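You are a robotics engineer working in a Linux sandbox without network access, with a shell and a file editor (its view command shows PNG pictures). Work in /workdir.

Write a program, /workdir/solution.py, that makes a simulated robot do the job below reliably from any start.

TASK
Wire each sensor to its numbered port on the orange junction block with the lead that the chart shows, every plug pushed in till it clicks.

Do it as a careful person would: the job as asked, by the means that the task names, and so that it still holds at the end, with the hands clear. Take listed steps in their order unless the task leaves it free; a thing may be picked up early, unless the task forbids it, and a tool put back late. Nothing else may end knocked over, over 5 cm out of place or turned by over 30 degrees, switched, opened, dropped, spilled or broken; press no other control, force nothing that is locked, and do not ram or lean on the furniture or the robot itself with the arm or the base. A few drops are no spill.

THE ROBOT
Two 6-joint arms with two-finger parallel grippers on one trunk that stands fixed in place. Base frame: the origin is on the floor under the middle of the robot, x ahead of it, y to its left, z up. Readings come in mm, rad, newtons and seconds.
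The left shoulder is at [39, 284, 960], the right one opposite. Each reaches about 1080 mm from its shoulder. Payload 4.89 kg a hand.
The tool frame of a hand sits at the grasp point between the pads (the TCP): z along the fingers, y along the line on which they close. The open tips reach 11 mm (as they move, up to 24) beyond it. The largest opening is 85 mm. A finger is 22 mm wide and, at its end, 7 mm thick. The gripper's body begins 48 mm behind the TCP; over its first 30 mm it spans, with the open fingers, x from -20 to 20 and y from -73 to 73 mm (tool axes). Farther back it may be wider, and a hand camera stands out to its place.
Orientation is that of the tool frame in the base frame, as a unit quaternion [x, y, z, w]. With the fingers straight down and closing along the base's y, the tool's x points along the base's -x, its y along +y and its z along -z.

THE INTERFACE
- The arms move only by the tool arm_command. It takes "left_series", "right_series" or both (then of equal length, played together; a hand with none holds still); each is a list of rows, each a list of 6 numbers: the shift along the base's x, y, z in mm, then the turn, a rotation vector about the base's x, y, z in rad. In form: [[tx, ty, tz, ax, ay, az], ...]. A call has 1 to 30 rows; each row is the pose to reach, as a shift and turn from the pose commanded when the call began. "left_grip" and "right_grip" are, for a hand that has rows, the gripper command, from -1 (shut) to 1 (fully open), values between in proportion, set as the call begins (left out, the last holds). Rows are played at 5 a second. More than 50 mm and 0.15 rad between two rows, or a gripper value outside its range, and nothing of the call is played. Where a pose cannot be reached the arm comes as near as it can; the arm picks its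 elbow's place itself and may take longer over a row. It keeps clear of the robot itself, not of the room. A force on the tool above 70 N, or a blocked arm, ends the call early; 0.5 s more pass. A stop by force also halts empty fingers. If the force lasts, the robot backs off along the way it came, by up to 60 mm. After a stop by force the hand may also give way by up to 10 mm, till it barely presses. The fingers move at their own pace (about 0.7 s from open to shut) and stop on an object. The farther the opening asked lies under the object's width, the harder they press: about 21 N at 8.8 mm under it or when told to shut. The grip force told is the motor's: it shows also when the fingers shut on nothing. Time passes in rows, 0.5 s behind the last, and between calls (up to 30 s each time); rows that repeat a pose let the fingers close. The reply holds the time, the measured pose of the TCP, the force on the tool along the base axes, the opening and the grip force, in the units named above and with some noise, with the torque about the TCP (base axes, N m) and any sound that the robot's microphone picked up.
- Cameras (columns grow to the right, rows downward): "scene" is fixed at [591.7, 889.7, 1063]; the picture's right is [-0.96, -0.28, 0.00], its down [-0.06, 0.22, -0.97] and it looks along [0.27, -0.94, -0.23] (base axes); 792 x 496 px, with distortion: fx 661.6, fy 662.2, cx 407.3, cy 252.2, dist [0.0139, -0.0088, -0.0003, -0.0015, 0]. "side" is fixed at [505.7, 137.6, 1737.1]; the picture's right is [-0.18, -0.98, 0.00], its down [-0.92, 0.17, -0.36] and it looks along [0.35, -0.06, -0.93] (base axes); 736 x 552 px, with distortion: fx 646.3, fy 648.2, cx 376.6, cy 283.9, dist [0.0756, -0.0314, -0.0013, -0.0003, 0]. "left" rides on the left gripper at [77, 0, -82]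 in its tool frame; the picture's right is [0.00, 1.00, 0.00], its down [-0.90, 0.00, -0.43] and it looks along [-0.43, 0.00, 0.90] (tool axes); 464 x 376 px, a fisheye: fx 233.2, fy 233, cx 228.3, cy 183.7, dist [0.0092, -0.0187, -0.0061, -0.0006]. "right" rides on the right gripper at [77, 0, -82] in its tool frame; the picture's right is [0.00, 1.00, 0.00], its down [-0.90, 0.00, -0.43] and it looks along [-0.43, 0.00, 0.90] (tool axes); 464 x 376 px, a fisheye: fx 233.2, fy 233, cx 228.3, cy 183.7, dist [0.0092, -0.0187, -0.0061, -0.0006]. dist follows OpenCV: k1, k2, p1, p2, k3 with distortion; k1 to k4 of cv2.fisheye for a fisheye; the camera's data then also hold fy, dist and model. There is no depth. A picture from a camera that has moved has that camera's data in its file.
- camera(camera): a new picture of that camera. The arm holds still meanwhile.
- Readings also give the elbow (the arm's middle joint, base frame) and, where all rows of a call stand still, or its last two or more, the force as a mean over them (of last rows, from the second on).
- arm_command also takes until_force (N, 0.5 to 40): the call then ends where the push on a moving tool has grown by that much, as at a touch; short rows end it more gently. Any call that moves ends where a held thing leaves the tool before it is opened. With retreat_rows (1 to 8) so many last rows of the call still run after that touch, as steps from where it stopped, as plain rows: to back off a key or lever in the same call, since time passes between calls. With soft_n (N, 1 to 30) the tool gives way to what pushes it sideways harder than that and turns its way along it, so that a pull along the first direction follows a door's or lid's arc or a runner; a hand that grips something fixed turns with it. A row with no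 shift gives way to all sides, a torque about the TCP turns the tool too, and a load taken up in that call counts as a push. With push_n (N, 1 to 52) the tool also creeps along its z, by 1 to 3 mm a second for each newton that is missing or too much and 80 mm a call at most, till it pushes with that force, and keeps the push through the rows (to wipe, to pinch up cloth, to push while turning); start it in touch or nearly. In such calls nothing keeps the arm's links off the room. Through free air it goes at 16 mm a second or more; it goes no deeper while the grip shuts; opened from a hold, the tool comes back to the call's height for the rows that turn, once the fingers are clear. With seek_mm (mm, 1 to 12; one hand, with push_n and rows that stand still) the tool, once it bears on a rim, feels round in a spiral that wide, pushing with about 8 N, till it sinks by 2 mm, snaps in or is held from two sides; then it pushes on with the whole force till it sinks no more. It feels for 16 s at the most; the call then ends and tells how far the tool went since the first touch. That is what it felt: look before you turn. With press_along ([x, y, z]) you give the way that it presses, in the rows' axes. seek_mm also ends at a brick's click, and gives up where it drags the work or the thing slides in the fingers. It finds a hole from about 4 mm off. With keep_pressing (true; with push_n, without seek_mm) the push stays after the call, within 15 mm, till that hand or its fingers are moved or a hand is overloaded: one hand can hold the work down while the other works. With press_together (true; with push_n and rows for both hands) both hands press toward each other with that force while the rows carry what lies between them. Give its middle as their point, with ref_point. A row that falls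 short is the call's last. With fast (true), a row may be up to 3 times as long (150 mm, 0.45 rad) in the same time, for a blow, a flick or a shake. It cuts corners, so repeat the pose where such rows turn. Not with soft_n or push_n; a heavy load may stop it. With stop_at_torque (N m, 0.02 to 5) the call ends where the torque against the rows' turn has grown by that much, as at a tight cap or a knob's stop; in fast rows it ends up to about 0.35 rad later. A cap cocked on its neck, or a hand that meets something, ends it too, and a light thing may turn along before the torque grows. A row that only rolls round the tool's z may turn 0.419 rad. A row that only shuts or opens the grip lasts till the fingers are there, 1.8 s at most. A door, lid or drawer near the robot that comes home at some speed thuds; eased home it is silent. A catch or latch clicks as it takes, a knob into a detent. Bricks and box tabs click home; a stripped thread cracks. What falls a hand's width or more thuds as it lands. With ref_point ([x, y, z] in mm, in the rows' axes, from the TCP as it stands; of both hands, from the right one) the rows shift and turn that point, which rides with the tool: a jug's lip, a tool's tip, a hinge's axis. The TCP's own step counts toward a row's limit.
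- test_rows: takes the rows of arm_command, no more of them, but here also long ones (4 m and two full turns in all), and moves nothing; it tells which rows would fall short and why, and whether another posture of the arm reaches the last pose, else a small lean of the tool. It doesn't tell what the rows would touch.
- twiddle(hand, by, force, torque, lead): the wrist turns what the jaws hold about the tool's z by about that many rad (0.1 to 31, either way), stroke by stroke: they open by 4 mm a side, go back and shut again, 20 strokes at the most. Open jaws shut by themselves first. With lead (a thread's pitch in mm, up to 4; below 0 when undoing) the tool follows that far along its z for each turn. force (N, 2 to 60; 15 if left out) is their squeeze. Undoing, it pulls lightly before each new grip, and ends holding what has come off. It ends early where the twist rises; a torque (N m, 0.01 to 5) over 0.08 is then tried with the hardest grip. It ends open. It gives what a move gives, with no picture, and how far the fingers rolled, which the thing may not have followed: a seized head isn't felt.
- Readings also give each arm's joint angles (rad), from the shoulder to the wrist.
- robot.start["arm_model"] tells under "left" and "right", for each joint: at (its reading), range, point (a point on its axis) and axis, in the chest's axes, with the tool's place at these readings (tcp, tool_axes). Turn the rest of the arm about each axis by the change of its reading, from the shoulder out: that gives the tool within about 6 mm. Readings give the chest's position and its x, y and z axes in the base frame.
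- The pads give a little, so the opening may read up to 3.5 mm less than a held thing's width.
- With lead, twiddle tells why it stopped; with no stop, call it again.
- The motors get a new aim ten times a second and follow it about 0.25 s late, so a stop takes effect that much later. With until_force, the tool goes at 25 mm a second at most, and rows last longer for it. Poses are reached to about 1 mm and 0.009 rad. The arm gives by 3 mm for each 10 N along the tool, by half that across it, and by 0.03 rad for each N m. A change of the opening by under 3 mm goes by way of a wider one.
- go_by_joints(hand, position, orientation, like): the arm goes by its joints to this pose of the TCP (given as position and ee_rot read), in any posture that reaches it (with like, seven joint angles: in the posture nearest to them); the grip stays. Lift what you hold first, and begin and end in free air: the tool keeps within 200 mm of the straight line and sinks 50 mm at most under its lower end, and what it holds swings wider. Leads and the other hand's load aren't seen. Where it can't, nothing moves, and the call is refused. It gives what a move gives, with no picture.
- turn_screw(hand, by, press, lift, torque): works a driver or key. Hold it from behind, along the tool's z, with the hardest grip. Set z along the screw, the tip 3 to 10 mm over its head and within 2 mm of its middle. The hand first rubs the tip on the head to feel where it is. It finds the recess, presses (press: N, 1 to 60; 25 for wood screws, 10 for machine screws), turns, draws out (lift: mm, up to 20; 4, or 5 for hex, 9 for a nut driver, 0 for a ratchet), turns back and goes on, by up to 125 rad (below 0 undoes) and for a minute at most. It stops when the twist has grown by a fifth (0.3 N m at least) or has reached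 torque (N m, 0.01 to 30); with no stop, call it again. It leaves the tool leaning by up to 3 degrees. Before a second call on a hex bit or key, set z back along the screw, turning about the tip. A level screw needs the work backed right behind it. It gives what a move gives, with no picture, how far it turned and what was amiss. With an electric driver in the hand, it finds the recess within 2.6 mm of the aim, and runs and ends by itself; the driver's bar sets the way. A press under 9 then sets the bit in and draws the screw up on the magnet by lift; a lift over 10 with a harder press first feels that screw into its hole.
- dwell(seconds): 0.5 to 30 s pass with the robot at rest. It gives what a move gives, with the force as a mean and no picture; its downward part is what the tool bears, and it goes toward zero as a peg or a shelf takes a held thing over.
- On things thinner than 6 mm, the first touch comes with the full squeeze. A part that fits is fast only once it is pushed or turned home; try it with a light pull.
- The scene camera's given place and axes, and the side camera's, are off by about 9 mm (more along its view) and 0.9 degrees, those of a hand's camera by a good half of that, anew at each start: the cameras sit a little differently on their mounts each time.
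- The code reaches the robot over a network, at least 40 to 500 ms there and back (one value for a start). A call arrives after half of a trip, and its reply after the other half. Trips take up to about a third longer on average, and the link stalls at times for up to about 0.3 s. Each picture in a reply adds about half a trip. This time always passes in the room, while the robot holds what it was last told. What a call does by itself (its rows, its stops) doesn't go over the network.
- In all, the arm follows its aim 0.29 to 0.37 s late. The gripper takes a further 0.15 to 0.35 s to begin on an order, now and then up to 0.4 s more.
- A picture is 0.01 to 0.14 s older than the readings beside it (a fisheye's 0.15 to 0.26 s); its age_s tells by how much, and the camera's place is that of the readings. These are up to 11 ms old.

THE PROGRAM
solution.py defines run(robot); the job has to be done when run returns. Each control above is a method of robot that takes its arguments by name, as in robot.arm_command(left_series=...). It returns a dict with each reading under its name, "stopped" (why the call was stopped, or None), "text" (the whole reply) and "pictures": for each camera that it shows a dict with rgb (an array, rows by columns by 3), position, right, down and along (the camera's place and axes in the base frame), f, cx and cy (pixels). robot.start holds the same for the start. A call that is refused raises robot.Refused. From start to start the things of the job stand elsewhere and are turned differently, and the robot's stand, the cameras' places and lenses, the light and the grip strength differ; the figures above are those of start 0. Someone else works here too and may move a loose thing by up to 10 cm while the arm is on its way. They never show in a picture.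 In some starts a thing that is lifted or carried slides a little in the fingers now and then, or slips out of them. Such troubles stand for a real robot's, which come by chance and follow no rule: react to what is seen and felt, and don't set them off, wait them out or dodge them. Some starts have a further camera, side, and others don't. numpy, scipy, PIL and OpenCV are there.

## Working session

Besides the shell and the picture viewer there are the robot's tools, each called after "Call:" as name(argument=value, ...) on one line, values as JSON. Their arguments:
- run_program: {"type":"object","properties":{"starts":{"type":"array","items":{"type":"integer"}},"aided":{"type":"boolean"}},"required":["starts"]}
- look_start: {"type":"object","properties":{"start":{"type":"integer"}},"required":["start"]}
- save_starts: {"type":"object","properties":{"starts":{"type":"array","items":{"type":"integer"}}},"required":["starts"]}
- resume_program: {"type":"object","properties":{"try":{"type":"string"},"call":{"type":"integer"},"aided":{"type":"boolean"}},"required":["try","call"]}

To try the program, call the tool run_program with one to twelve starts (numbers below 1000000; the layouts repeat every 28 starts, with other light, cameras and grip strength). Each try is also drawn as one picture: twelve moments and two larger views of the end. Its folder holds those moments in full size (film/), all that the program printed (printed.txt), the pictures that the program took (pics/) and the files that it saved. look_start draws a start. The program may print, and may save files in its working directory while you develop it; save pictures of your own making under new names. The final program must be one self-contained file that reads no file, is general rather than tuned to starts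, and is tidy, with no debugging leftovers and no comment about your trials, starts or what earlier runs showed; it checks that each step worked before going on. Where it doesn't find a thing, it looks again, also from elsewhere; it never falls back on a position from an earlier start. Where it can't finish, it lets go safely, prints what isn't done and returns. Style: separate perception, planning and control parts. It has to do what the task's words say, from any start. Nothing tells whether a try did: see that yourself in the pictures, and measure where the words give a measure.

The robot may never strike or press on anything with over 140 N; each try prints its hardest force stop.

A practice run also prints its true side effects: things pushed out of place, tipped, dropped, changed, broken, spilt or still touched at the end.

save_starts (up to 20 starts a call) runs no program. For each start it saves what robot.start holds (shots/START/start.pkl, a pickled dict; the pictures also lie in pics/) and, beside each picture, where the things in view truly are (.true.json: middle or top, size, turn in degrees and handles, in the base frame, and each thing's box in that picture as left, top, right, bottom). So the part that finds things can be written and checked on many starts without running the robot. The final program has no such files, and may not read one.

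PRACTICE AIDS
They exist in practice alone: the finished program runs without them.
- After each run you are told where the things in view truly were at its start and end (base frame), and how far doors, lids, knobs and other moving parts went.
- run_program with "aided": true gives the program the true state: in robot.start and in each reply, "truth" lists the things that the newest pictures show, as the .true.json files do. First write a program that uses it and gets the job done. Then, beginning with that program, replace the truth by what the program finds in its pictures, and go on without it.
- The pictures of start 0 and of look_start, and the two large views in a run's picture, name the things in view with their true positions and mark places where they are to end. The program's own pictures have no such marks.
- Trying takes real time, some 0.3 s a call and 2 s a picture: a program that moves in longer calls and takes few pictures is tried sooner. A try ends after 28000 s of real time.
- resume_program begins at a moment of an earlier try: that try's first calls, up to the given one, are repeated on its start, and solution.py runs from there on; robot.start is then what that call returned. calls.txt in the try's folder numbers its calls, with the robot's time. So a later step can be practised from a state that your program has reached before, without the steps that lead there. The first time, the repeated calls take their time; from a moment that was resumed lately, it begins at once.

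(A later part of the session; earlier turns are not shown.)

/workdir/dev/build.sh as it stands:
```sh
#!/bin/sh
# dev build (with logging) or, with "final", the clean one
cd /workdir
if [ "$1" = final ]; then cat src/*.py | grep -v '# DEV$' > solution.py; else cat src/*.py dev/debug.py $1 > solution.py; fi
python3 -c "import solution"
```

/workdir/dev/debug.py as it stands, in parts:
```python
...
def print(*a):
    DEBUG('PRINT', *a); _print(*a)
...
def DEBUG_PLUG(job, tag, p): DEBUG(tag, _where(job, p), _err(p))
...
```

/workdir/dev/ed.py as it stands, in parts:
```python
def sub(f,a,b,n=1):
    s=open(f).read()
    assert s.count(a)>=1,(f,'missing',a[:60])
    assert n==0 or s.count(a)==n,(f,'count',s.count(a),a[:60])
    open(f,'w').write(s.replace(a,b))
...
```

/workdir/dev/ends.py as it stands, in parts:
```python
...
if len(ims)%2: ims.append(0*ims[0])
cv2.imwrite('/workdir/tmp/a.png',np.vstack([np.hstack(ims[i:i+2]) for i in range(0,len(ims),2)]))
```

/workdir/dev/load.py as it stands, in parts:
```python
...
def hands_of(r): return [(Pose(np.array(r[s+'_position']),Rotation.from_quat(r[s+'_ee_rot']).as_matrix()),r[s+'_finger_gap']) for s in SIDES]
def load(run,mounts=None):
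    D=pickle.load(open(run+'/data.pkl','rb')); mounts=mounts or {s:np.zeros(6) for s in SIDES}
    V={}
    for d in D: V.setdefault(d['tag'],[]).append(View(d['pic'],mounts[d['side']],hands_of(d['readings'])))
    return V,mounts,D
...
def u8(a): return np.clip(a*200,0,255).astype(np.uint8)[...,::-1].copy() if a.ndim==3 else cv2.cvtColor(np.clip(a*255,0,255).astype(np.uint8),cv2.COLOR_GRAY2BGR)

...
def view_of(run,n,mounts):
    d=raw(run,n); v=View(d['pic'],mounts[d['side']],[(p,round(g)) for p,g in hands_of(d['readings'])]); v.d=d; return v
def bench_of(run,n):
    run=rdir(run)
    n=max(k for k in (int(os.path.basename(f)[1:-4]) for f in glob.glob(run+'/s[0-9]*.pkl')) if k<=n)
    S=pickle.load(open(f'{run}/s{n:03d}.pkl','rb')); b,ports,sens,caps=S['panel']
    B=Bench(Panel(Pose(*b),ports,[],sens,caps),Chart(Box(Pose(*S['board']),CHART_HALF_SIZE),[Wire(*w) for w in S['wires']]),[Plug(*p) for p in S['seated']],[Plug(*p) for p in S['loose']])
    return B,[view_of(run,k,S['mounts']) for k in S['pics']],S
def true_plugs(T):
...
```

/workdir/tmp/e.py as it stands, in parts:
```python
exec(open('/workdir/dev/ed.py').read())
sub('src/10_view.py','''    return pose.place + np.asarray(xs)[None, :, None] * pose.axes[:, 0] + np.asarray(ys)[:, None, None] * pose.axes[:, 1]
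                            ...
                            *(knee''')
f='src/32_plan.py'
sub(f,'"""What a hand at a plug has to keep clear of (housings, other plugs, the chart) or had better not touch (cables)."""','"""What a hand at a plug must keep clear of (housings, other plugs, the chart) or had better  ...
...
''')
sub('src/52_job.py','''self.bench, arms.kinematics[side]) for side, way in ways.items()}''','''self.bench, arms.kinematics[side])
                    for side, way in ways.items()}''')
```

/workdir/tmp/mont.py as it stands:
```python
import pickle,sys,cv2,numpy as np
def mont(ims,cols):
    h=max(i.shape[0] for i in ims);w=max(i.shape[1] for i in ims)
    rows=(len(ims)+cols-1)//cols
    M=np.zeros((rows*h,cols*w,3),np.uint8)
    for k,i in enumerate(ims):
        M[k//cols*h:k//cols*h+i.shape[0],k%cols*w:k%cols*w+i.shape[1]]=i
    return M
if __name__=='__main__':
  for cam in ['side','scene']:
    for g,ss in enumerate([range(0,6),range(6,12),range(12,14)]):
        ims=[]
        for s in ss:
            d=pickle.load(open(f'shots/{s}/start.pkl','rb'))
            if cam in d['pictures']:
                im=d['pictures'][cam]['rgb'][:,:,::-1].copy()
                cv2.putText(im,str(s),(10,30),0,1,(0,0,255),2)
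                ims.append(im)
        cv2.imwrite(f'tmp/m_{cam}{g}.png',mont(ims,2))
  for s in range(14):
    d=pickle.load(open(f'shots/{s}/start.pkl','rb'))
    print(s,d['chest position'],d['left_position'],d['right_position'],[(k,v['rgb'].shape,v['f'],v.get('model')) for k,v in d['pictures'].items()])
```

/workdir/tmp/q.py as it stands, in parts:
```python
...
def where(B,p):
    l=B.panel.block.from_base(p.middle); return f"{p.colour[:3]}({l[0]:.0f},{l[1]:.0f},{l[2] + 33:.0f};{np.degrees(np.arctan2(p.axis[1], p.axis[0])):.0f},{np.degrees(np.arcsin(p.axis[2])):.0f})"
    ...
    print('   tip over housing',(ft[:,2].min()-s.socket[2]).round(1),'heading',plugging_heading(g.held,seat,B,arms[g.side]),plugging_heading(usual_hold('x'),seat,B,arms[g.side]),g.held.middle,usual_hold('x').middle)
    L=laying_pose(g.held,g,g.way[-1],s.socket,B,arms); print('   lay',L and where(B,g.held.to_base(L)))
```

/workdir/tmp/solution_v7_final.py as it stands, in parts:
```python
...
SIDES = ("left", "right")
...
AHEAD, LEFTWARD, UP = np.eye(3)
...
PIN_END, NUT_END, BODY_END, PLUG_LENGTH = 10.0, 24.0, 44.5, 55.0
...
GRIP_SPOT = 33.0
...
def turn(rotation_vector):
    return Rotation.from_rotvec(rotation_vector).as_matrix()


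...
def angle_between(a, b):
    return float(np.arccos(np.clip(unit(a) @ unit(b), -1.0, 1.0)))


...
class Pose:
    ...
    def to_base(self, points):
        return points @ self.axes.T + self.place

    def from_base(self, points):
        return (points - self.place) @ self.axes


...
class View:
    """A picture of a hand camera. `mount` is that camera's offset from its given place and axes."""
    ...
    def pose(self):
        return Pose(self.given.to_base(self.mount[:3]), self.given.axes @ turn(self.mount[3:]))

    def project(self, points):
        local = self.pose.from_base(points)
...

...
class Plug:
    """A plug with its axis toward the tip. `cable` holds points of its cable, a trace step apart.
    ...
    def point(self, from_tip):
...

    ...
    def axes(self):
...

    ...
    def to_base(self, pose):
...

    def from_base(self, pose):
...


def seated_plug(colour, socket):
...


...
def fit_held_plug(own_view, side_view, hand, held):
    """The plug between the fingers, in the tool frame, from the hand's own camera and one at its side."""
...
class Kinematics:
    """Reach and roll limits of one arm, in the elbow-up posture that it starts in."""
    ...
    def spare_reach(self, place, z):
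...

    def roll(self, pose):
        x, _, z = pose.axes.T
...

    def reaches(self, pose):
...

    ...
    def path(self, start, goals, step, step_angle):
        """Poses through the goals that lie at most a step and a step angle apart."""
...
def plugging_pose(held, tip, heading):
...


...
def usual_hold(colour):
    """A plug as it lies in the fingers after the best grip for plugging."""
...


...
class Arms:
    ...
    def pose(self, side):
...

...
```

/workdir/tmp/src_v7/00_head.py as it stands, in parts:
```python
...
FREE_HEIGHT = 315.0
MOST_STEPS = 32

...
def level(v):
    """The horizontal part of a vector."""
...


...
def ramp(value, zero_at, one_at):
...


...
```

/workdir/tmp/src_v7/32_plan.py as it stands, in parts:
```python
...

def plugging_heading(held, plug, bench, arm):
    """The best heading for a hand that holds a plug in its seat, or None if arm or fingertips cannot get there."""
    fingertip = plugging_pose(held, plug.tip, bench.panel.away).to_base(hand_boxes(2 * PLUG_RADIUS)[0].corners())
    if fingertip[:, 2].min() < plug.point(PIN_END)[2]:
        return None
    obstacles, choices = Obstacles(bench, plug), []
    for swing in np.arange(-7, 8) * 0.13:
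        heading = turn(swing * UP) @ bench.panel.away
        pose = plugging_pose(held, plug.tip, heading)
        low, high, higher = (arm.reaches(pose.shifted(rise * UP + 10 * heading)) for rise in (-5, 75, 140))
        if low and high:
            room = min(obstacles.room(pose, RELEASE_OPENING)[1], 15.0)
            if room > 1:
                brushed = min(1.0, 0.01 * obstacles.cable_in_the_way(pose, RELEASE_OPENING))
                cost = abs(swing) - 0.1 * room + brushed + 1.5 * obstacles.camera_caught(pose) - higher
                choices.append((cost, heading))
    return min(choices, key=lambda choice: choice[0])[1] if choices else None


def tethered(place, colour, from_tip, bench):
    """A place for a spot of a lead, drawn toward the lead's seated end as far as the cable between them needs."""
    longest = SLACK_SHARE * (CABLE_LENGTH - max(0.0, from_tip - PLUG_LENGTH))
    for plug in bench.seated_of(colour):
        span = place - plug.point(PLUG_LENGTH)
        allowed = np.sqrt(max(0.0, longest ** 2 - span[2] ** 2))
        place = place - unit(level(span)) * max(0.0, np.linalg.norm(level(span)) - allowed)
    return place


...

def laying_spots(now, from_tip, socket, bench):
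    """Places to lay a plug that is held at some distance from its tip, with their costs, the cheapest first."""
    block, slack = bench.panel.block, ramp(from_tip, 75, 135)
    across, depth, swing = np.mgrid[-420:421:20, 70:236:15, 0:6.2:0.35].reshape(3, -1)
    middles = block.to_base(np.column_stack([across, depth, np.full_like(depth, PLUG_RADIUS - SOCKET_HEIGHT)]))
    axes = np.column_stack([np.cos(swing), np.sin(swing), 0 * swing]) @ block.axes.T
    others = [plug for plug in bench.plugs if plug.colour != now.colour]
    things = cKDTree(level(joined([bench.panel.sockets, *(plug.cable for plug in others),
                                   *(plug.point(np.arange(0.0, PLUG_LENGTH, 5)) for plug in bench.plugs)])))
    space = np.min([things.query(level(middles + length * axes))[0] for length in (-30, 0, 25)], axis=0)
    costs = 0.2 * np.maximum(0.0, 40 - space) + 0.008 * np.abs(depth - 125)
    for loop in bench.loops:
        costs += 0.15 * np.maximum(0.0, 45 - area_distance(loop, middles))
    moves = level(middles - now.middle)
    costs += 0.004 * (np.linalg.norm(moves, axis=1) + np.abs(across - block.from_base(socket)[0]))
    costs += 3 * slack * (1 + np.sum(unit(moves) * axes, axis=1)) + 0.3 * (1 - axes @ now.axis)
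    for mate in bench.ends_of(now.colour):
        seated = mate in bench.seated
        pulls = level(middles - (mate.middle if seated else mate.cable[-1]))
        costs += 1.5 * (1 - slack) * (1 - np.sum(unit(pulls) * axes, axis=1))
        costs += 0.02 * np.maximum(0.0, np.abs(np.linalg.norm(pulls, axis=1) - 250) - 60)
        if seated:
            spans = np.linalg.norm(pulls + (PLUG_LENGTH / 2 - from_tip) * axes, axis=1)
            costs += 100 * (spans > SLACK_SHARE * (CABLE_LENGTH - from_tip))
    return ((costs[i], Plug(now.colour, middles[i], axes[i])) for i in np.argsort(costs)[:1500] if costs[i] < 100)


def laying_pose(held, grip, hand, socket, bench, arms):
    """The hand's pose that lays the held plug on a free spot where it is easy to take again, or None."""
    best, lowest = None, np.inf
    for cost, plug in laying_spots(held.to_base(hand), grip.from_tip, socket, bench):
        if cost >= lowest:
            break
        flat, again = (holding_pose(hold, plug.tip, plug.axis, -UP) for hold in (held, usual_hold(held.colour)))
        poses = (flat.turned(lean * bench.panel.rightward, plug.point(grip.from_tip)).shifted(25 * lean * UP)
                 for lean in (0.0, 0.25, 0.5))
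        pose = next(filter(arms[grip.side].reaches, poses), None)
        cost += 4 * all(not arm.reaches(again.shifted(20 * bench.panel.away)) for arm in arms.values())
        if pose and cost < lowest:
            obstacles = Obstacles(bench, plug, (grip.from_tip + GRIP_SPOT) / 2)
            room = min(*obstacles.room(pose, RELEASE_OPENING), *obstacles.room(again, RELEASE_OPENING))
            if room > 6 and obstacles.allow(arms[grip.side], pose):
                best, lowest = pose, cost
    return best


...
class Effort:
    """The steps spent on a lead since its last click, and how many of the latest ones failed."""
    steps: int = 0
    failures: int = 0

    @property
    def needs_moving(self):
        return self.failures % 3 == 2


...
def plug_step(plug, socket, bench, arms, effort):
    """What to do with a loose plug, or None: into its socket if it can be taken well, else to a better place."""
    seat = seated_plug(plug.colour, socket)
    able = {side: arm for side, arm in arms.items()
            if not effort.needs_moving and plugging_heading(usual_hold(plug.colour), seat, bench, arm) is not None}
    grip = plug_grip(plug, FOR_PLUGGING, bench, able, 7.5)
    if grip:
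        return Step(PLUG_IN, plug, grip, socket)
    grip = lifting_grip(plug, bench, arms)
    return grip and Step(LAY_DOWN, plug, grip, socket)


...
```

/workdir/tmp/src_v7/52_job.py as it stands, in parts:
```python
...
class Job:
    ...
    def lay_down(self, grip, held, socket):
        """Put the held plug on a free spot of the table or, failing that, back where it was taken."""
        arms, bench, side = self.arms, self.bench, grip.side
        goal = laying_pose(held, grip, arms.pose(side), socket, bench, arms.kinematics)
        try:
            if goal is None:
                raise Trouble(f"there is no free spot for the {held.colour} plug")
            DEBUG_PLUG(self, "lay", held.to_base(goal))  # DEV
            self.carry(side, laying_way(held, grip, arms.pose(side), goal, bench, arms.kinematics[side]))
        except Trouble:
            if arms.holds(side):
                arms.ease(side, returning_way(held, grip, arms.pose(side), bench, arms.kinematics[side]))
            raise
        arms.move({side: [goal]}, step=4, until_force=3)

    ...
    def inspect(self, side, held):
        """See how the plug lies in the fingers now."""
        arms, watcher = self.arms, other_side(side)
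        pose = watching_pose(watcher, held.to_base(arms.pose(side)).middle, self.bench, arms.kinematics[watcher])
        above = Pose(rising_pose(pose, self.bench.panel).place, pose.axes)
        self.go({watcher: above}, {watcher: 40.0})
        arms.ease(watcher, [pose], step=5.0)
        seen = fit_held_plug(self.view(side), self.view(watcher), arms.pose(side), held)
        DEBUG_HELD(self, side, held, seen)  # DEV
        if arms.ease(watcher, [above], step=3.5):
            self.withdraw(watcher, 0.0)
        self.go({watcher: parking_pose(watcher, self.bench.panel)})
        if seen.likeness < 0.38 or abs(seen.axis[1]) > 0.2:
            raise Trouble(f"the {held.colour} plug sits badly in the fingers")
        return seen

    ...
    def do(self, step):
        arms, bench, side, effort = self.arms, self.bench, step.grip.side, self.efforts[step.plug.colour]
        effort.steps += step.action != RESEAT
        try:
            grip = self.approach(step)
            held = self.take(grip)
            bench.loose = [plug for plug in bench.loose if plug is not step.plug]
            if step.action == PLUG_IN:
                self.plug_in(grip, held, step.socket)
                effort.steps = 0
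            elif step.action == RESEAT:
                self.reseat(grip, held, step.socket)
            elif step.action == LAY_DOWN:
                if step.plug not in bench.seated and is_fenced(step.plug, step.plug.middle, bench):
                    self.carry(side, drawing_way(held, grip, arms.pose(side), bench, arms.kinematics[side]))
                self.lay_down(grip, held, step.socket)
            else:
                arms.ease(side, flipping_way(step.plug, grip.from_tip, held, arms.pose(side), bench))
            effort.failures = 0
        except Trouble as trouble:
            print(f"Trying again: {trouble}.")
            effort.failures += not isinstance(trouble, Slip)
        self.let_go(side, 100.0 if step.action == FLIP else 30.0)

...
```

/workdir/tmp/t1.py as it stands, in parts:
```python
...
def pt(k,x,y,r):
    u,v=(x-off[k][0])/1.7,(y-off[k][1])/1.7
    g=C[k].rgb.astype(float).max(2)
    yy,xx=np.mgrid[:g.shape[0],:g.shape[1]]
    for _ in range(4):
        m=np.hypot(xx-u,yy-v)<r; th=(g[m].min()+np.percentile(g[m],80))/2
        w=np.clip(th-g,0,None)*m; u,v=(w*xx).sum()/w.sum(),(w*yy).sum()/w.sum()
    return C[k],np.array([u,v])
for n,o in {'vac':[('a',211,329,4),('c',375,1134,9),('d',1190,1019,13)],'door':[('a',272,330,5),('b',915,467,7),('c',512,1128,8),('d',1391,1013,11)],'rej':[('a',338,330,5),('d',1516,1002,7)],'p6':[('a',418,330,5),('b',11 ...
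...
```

```bash
cd /workdir; cat > tmp/q2.py <<'E'
exec(open('/workdir/dev/load.py').read())
start=pickle.load(open('/workdir/shots/0/start.pkl','rb')); arms={s:Kinematics(s,start) for s in SIDES}
h=usual_hold('x')
for x in (750,800):
  for side in SIDES:
    o=[]
    for y in range(-400,401,50):
        best=-999
        for sw in np.arange(-7,8)*.13:
            hd=turn(sw*UP)@AHEAD; p=plugging_pose(h,np.array([x,y,770.]),hd)
            if abs(arms[side].roll(p))<2.98: best=max(best,min(arms[side].spare_reach(p.place+r*UP,p.axes[:,2]) for r in (-5,75)))
        o.append(int(best))
    print(x,side,o)
print([ (s,pickle.load(open(f,'rb'))['chest position']) for s,f in ((f.split('/')[-2],f) for f in sorted(glob.glob('/workdir/shots/*/start.pkl')))][:14])
E
python3 tmp/q2.py; python3 tmp/q.py 026_start43:30 025_start17:86 026_start26:348; ls runs/026_start43/v0[3-8]*; ls runs/026_start26/v3[4-9]*
```

```text
750 left [8, 47, 83, 120, 154, 187, 219, 249, 276, 302, 325, 345, 362, 376, 387, 394, 397]
750 right [397, 394, 387, 376, 362, 345, 325, 302, 276, 249, 219, 187, 154, 119, 83, 46, 8]
800 left [-24, 12, 48, 83, 116, 148, 178, 206, 232, 257, 278, 297, 313, 326, 336, 343, 346]
800 right [346, 343, 336, 326, 313, 297, 278, 256, 232, 206, 178, 147, 116, 83, 48, 12, -24]
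[('0', [0.1, -0.1, 960.1]), ('1', [-0.0, -0.1, 959.9]), ('10', [0.0, 0.1, 960.0]), ('11', [0.0, -0.1, 960.1]), ('12', [-0.1, -0.0, 960.0]), ('13', [0.3, -0.0, 959.9]), ('2', [0.1, -0.1, 960.0]), ('3', [-0.1, 0.2, 960.0]), ('4', [0.1, -0.0, 960.1]), ('5', [-0.2, 0.1, 960.0]), ('6', [0.0, 0.1, 959.9]), ('7', [0.1, -0.2, 959.8]), ('8', [0.0, -0.2, 960.0]), ('9', [-0.0, -0.0, 960.0])]
026_start43:30 plug in blu(17,92,0;86,0) 239.0 right cost 0.0 at 33 open 26 pitch 45 yaw 0 roll 0
   tip over housing 7.4 heading [1. 0. 0.] [1. 0. 0.] [-2.62 -0.   22.94] [-2.62  0.   22.94]
   lay blu(-80,130,0;71,0)
025_start17:86 lay down blu(-23,143,3;100,-9) 100.0 right cost 3.4 at 87 open 26 pitch 72 yaw 0 roll 16
   tip over housing 65.1 heading [1. 0. 0.] [1. 0. 0.] [57.95 -0.   33.24] [-2.62  0.   22.94]
   lay blu(20,100,0;91,0)
026_start26:348 plug in gre(265,134,0;115,0) -176.0 right cost 0.0 at 33 open 26 pitch 45 yaw 0 roll -0
   tip over housing 7.4 heading [ 1. -0.  0.] [ 1. -0.  0.] [-2.62 -0.   22.94] [-2.62  0.   22.94]
   lay gre(340,70,0;110,0)
runs/026_start43/v030.pkl
runs/026_start43/v034.pkl
runs/026_start43/v036.pkl
runs/026_start43/v052.pkl
runs/026_start43/v053.pkl
runs/026_start43/v074.pkl
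runs/026_start43/v075.pkl
runs/026_start43/v077.pkl
runs/026_start43/v078.pkl
runs/026_start43/v080.pkl
runs/026_start43/v081.pkl
runs/026_start43/v083.pkl
runs/026_start43/v084.pkl
runs/026_start43/v086.pkl
runs/026_start43/v087.pkl
runs/026_start43/v089.pkl
runs/026_start26/v341.pkl
runs/026_start26/v342.pkl
runs/026_start26/v344.pkl
runs/026_start26/v345.pkl
runs/026_start26/v347.pkl
runs/026_start26/v348.pkl
runs/026_start26/v352.pkl
runs/026_start26/v354.pkl
runs/026_start26/v373.pkl
runs/026_start26/v374.pkl
```

```bash
cd /workdir; cat > tmp/q3.py <<'E'
exec(open('/workdir/dev/load.py').read())
ims=[]
for run,n,k in (('026_start43',30,52),('026_start26',348,373)):
    B,V,S=bench_of(run,n); a,b=view_of(run,k,S['mounts']),view_of(run,k+1,S['mounts'])
    H=hands_of(a.d['readings']); side=a.d['side']; hands=[(p,14 if s==side else 40) for s,(p,g) in zip(SIDES,H)]
    a,b=(View(v.d['pic'],v.mount,hands) for v in (a,b)); P=H[SIDES.index(side)][0]
    col='blue' if '43' in run else 'green'; h=usual_hold(col); s=fit_held_plug(a,b,P,h)
    print(run,s.likeness,h.tip,s.tip,s.axis,np.degrees(angle_between(h.axis,s.axis)))
    for v in (a,b):
        im=cv2.resize(u8(v.rgb),None,fx=3,fy=3,interpolation=cv2.INTER_CUBIC); q=(v.project(s.to_base(P).point(np.array([0.,24,44])))*3+1).astype(int)
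        for p in q: cv2.circle(im,tuple(map(int,p)),3,(0,0,255),-1)
        c=q[1]; ims.append(im[c[1]-170:c[1]+170,c[0]-170:c[0]+170])
cv2.imwrite('/workdir/tmp/a.png',np.hstack(ims))
E
python3 tmp/q3.py
```

```text
026_start43 0.4712904754564553 [16.92  0.   42.29] [15.9   0.69 40.67] [0.78 0.01 0.63] 5.840963565052013
026_start26 0.3723541315105942 [16.92  0.   42.29] [17.48 -0.14 41.99] [0.69 0.01 0.72] 1.397876664483182
```

View /workdir/tmp/a.png

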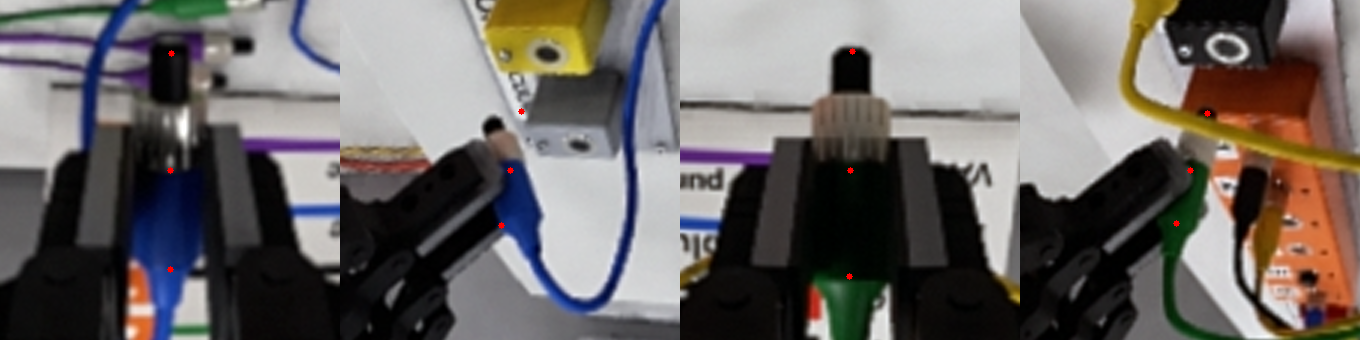

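```bash
cd /workdir; python3 - <<'E'
exec(open('dev/ed.py').read())
P='src/32_plan.py'; J='src/52_job.py'
sub('src/00_head.py','MOST_STEPS = 32','MOST_STEPS = 50')
sub(P,'''def plugging_heading(held, plug, bench, arm):
''','''def plugging_heading(held, plug, bench, arm, spare_reach=10.0):
''')
sub(P,'rise * UP + 10 * heading','rise * UP + spare_reach * heading')
sub(P,'''def tethered(''','''def able_arms(colour, socket, bench, arms):
    """The arms that reach a socket with so much to spare that it does not matter just how they hold the plug."""
    return {side: arm for side, arm in arms.items()
            if plugging_heading(usual_hold(colour), seated_plug(colour, socket), bench, arm, 40.0) is not None}


def tethered(''')
sub(P,'''    seat = seated_plug(plug.colour, socket)
    able = {side: arm for side, arm in arms.items()
            if not effort.needs_moving and plugging_heading(usual_hold(plug.colour), seat, bench, arm) is not None}
    grip =''','''    able = {} if effort.needs_moving else able_arms(plug.colour, socket, bench, arms)
    grip =''')
sub(P,'def laying_spots(now, from_tip, socket, bench):','def laying_spots(now, from_tip, socket, bench, tried):')
sub(P,'''    moves = level(middles - now.middle)
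''','''    for spot in tried:
        costs += 2 * ramp(np.linalg.norm(middles - spot, axis=1), 200, 60)
    moves = level(middles - now.middle)
''')
sub(P,'''def laying_pose(held, grip, hand, socket, bench, arms):
    """The hand's pose that lays the held plug on a free spot where it is easy to take again, or None."""
    best, lowest = None, np.inf
    for cost, plug in laying_spots(held.to_base(hand), grip.from_tip, socket, bench):
''','''def laying_pose(held, grip, hand, socket, bench, arms, tried):
    """The hand's pose that lays the held plug on a free, untried spot where it is easy to take again, or None."""
    best, lowest, able = None, np.inf, able_arms(held.colour, socket, bench, arms)
    for cost, plug in laying_spots(held.to_base(hand), grip.from_tip, socket, bench, tried):
''')
sub(P,'bench.panel.away)) for arm in arms.values())','bench.panel.away)) for arm in able.values())')
sub(P,'''    """The steps spent on a lead since its last click, and how many of the latest ones failed."""
    steps: int = 0
    failures: int = 0
''','''    """The steps spent on a lead since its last click, how many of the latest ones failed, and where it was laid."""
    steps: int = 0
    failures: int = 0
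    spots: list = field(default_factory=list)
''')
sub(J,'''        arms, bench, side = self.arms, self.bench, grip.side
        goal = laying_pose(held, grip, arms.pose(side), socket, bench, arms.kinematics)
''','''        arms, bench, side, tried = self.arms, self.bench, grip.side, self.efforts[held.colour].spots
        goal = laying_pose(held, grip, arms.pose(side), socket, bench, arms.kinematics, tried)
''')
sub(J,'''            DEBUG_PLUG(self, "lay"''','''            tried.append(held.to_base(goal).middle)
            DEBUG_PLUG(self, "lay"''')
sub(J,'                effort.steps = 0\n','                effort.steps, effort.spots = 0, []\n')
sub('tmp/q.py',"    L=laying_pose(g.held,g,g.way[-1],s.socket,B,arms); print('   lay',L and where(B,g.held.to_base(L)))","""    T=[]
    for _ in range(4):
        L=laying_pose(g.held,g,g.way[-1],s.socket,B,arms,T); print('   lay',L and where(B,g.held.to_base(L)),end=''); T.append(g.held.to_base(L).middle)
    print()""")
E
python3 tmp/q.py 026_start77:676 026_start77:761:2 026_start77:800 025_start21:626; ls dev; cat dev/held*.py 2>/dev/null | head -40
```

```text
026_start77:676 lay down pur(-261,160,7;41,-20) 305.0 left cost 0.2 at 33 open 26 pitch 89 yaw 0 roll 4
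   tip over housing 10.0 heading None [ 0.87 -0.5   0.  ] [ 3.66  0.   15.8 ] [-2.62  0.   22.94]
   lay pur(-40,175,7;-31,12)   lay pur(-300,100,0;70,0)   lay pur(-160,220,8;11,14)   lay pur(-320,100,0;70,0)
026_start77:761:2 lay down pur(-259,164,8;37,-16) 305.0 left cost 0.2 at 33 open 26 pitch 89 yaw 0 roll 4
   tip over housing 10.0 heading None [ 0.87 -0.5   0.  ] [ 3.66  0.   15.8 ] [-2.62  0.   22.94]
   lay pur(-40,189,15;-11,28)   lay pur(-300,100,0;70,0)   lay pur(-160,220,8;11,14)   lay pur(-320,100,0;70,0)
026_start77:800 lay down pur(-282,138,7;55,-18) 305.0 left cost 0.0 at 33 open 26 pitch 89 yaw 0 roll -0
   tip over housing 10.0 heading None [ 0.87 -0.5   0.  ] [ 3.66 -0.   15.8 ] [-2.62  0.   22.94]
   lay pur(-40,189,15;-11,28)   lay pur(-320,85,0;70,0)   lay pur(-220,190,0;50,0)   lay pur(-20,204,15;-33,25)
025_start21:626 plug in pur(-248,164,7;32,-14) 305.0 right cost 1.0 at 38 open 28 pitch 45 yaw 6 roll -0
   tip over housing 12.4 heading [0.97 0.26 0.  ] [ 1. -0.  0.] [ 2.14 -0.   25.26] [-2.62  0.   22.94]
   lay pur(-40,160,0;-30,-0)   lay pur(-320,85,0;10,0)   lay pur(-40,160,0;-30,-0)   lay pur(-320,85,0;10,0)
build.sh
cloud.py
debug.py
e1.py
e2.py
e3.py
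e4.py
e5.py
e6.py
ed.py
ends.py
fake.py
kin.py
lg.py
lib0.py
load.py
mk.py
rebuild.py
sp.py
sum.py
```

```bash
cd /workdir; python3 - <<'E'
exec(open('dev/ed.py').read())
sub('src/32_plan.py','cost += 4 * all(not arm.reaches(again','cost += 7 * all(not arm.reaches(again')
E
cat > tmp/q4.py <<'E'
exec(open('/workdir/dev/load.py').read())
out=[]
for f in sorted(sum((glob.glob(f'/workdir/runs/{p}*/h[0-9]*.pkl') for p in sys.argv[2:]),[])):
    run=os.path.dirname(f); H=pickle.load(open(f,'rb'))
    a,b=(view_of(run,k,H['mounts']) for k in H['pics']); P=hands_of(a.d['readings'])[SIDES.index(H['side'])][0]; h=Plug(*H['held'])
    T=[t for t in true_plugs(a.d['truth'])+true_plugs(b.d['truth']) if t[0]==h.colour and t[2] is not None]
    if not T: continue
    t=min(T,key=lambda t:np.linalg.norm(t[1]-h.to_base(P).middle)); t=Plug(h.colour,t[1],t[2]).from_base(P)
    if np.linalg.norm(t.middle-h.middle)>30: continue
    R=[]
    for ang in (0,-.6,.6):
        ax=turn(ang*LEFTWARD)@h.axis; g=Plug(h.colour,h.point(GRIP_SPOT)+(GRIP_SPOT-PLUG_LENGTH/2)*ax,ax)
        s=fit_held_plug(a,b,P,g); R.append((s.likeness,np.linalg.norm(s.tip-t.tip),np.degrees(angle_between(s.axis,t.axis)),np.linalg.norm(s.tip-h.tip),np.degrees(angle_between(s.axis,h.axis))))
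    out.append((f[14:],np.linalg.norm(h.tip-t.tip),np.degrees(angle_between(h.axis,t.axis))*np.sign(np.cross(h.axis,t.axis)[1]),np.array(R)))
pickle.dump(out,open(sys.argv[1],'wb'))
E
export OMP_NUM_THREADS=1; (python3 tmp/q4.py tmp/h1.pkl 023 016 015 &  python3 tmp/q4.py tmp/h2.pkl 018 017 014; wait); python3 - <<'E'
import pickle,numpy as np
np.set_printoptions(precision=2,suppress=True,linewidth=200)
O=pickle.load(open('/workdir/tmp/h1.pkl','rb'))+pickle.load(open('/workdir/tmp/h2.pkl','rb'))
print(len(O)); L=np.array([o[3][0] for o in O]); print(np.percentile(L,[0,1,5,50,95,99,100],axis=0))
for f,d,a,R in O:
    if R[0,0]<.5 or R[0,1]>4 or abs(a)>15 or R[1:,0].max()>R[0,0]+.06: print(f,round(d,1),round(a),R[:,:3].ravel())
E
```

```text
430
[[ 0.4   0.1   0.01  0.1   0.09]
 [ 0.43  0.25  0.12  0.29  0.14]
 [ 0.5   0.45  0.29  0.43  0.22]
 [ 0.7   1.19  1.08  1.    0.9 ]
 [ 0.86  2.11  2.98  2.14  3.74]
 [ 0.92  2.45  5.83  3.94  7.77]
 [ 0.96  3.07 13.32  8.98 20.7 ]]
016_start10/h877.pkl 1.7 2 [ 0.42  1.08  2.75  0.45  1.32  1.84  0.5  32.31 66.34]
016_start11/h455.pkl 2.6 0 [0.42 1.96 0.85 0.42 3.21 2.7  0.46 3.01 3.23]
016_start13/h441.pkl 0.4 0 [ 0.45  1.07  0.39  0.48  1.01  0.44  0.47 19.64 23.08]
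016_start2/h564.pkl 1.3 3 [ 0.45  1.87  3.73  0.45  2.43  4.16  0.33 17.   30.69]
023_start57/h320.pkl 1.0 0 [ 0.48  1.32  0.39  0.47  1.86  4.1   0.28 19.61 36.62]
023_start58/h422.pkl 1.4 0 [ 0.43  0.97  1.04  0.44  1.36  1.26  0.35 18.93 23.84]
023_start59/h454.pkl 1.8 -2 [ 0.44  0.82  1.93  0.26 18.12 39.41  0.34 17.96 33.95]
023_start61/h423.pkl 3.1 4 [ 0.4   2.33  3.09  0.42  1.65  2.13  0.3  15.44 28.49]
023_start63/h414.pkl 0.3 0 [ 0.44  0.83  1.1   0.44  1.06  1.49  0.33 19.12 36.49]
023_start64/h553.pkl 0.9 0 [ 0.46  0.85  0.73  0.49  1.43  0.64  0.32 19.05 29.88]
023_start65/h418.pkl 1.7 0 [0.44 0.57 0.48 0.45 1.67 3.99 0.48 1.16 1.86]
023_start67/h419.pkl 2.2 4 [ 0.43  1.4   3.01  0.29 18.66 39.75  0.3  16.77 30.78]
017_start1/h321.pkl 1.0 0 [ 0.49  1.77  1.69  0.25 17.14 37.69  0.31 18.73 35.17]
017_start10/h421.pkl 1.6 0 [ 0.47  1.19  0.78  0.5   3.01  2.06  0.32 18.96 29.78]
017_start5/h424.pkl 0.6 0 [ 0.4   0.74  1.58  0.29 14.73 30.83  0.29 19.61 38.98]
018_start30/h452.pkl 1.2 2 [ 0.49  0.92  0.91  0.52  1.8   2.28  0.31 17.19 32.46]
018_start31/h409.pkl 1.0 0 [ 0.45  0.78  1.9   0.45  0.76  2.11  0.3  17.97 34.38]
018_start33/h420.pkl 1.2 0 [ 0.46  1.94  0.51  0.47  1.07  0.68  0.35 19.55 34.08]
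018_start35/h507.pkl 1.0 0 [ 0.46  1.43  1.43  0.46  1.48  1.53  0.32 19.03 35.99]
018_start36/h319.pkl 9.4 22 [ 0.79  0.96  1.5   0.39 26.96 40.12  0.79  0.95  1.51]
018_start38/h422.pkl 1.4 0 [ 0.45  1.17  0.8   0.47  2.37  1.66  0.33 18.52 33.66]
018_start39/h421.pkl 1.4 0 [ 0.46  1.31  1.05  0.46  1.67  1.82  0.33 18.72 34.61]
018_start41/h409.pkl 1.9 3 [ 0.43  1.45  2.28  0.45  2.87  4.01  0.33 17.12 29.78]
```

```bash
cd /workdir; python3 - <<'E'
exec(open('dev/ed.py').read())
sub('src/52_job.py','seen.likeness < 0.38','seen.likeness < 0.34')
E
python3 dev/mk.py 026_start77 676 'job.efforts["green"].steps = 2; job.efforts["purple"].steps = 0; B.seated.sort(key=lambda p: p.colour == "green"); job.wire_all()'
```

```text
(no output)
```

Call:
resume_program(try="026_start77", call=676, aided=true)

```text
start 77: the program ran to its end; ended at 2873 s after 217 calls; force stops 0; side effects: none; picture: runs/027_start77/film.png
truly, at the start (base frame, mm): yellow lead middle [956.0, 152.0, 743.0]; yellow plug middle [910.0, 14.0, 747.0], turned 169.0 degrees; yellow plug middle [955.0, 7.0, 747.0], turned 169.0 degrees; green lead middle [855.0, -434.0, 744.0]; green plug middle [821.0, -289.0, 747.0], turned -176.0 degrees; green plug middle [864.0, -294.0, 747.0], turned 115.0 degrees; black lead middle [834.0, 283.0, 743.0]; black plug middle [809.0, 140.0, 747.0], turned 177.0 degrees; black plug middle [854.0, 139.0, 747.0], turned 177.0 degrees; blue lead middle [836.0, -186.0, 743.0]; blue plug middle [833.0, -70.0, 747.0], turned -166.0 degrees; blue plug middle [876.0, -58.0, 747.0], turned -165.0 degrees; purple lead middle [912.0, -446.0, 744.0]; purple plug middle [929.0, -305.0, 747.0], turned 165.0 degrees; purple plug middle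 [958.0, -309.0, 747.0], turned 168.0 degrees
truly, at the end (base frame, mm): yellow lead middle [825.0, 89.0, 808.0]; yellow plug middle [750.0, 170.0, 797.0], turned 179.0 degrees; yellow plug middle [750.0, -10.0, 797.0], turned -128.0 degrees; green lead middle [763.0, 44.0, 815.0]; green plug middle [751.0, -90.0, 797.0], turned 0.0 degrees; green plug middle [749.0, 105.0, 797.0], turned 1.0 degrees; black lead middle [826.0, -104.0, 831.0]; black plug middle [750.0, 30.0, 797.0], turned 136.0 degrees; black plug middle [750.0, -244.0, 798.0], turned 176.0 degrees; blue lead middle [682.0, -278.0, 830.0]; blue plug middle [750.0, -310.0, 797.0], turned 0.0 degrees; blue plug middle [750.0, -170.0, 797.0], turned -44.0 degrees; purple lead middle [746.0, -172.0, 842.0]; purple plug middle [750.0, -374.0, 797.0], turned 42.0 degrees; purple plug middle [750.0, -50.0, 797.0], turned 138.0 degrees; wiring chart middle [1101.0, -26.0, 873.0], turned -92.0 degrees
```

```bash
cd /workdir; python3 dev/sum.py 027; sh dev/build.sh; rm -rf tmp/src_v8; cp -r src tmp/src_v8
```

```text
== 027_start77
18 l pur(-261,160,8;42)0.52 LAY 305 c0.2@33 p89 y0 (-260,160,0;50)
54 l pur(-259,165,5;52)0.54 LAY 305 c0.0@33 p89 y0 (-60,160,8;-10)
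95 r pur(-58,165,5;-35)0.60 PLUG 305 c0.3@33 p45 y0 ok
157 r pur(-2,128,11;-36)0.52 PLUG -20 c2.7@30 p45 y0 nudge ok
```

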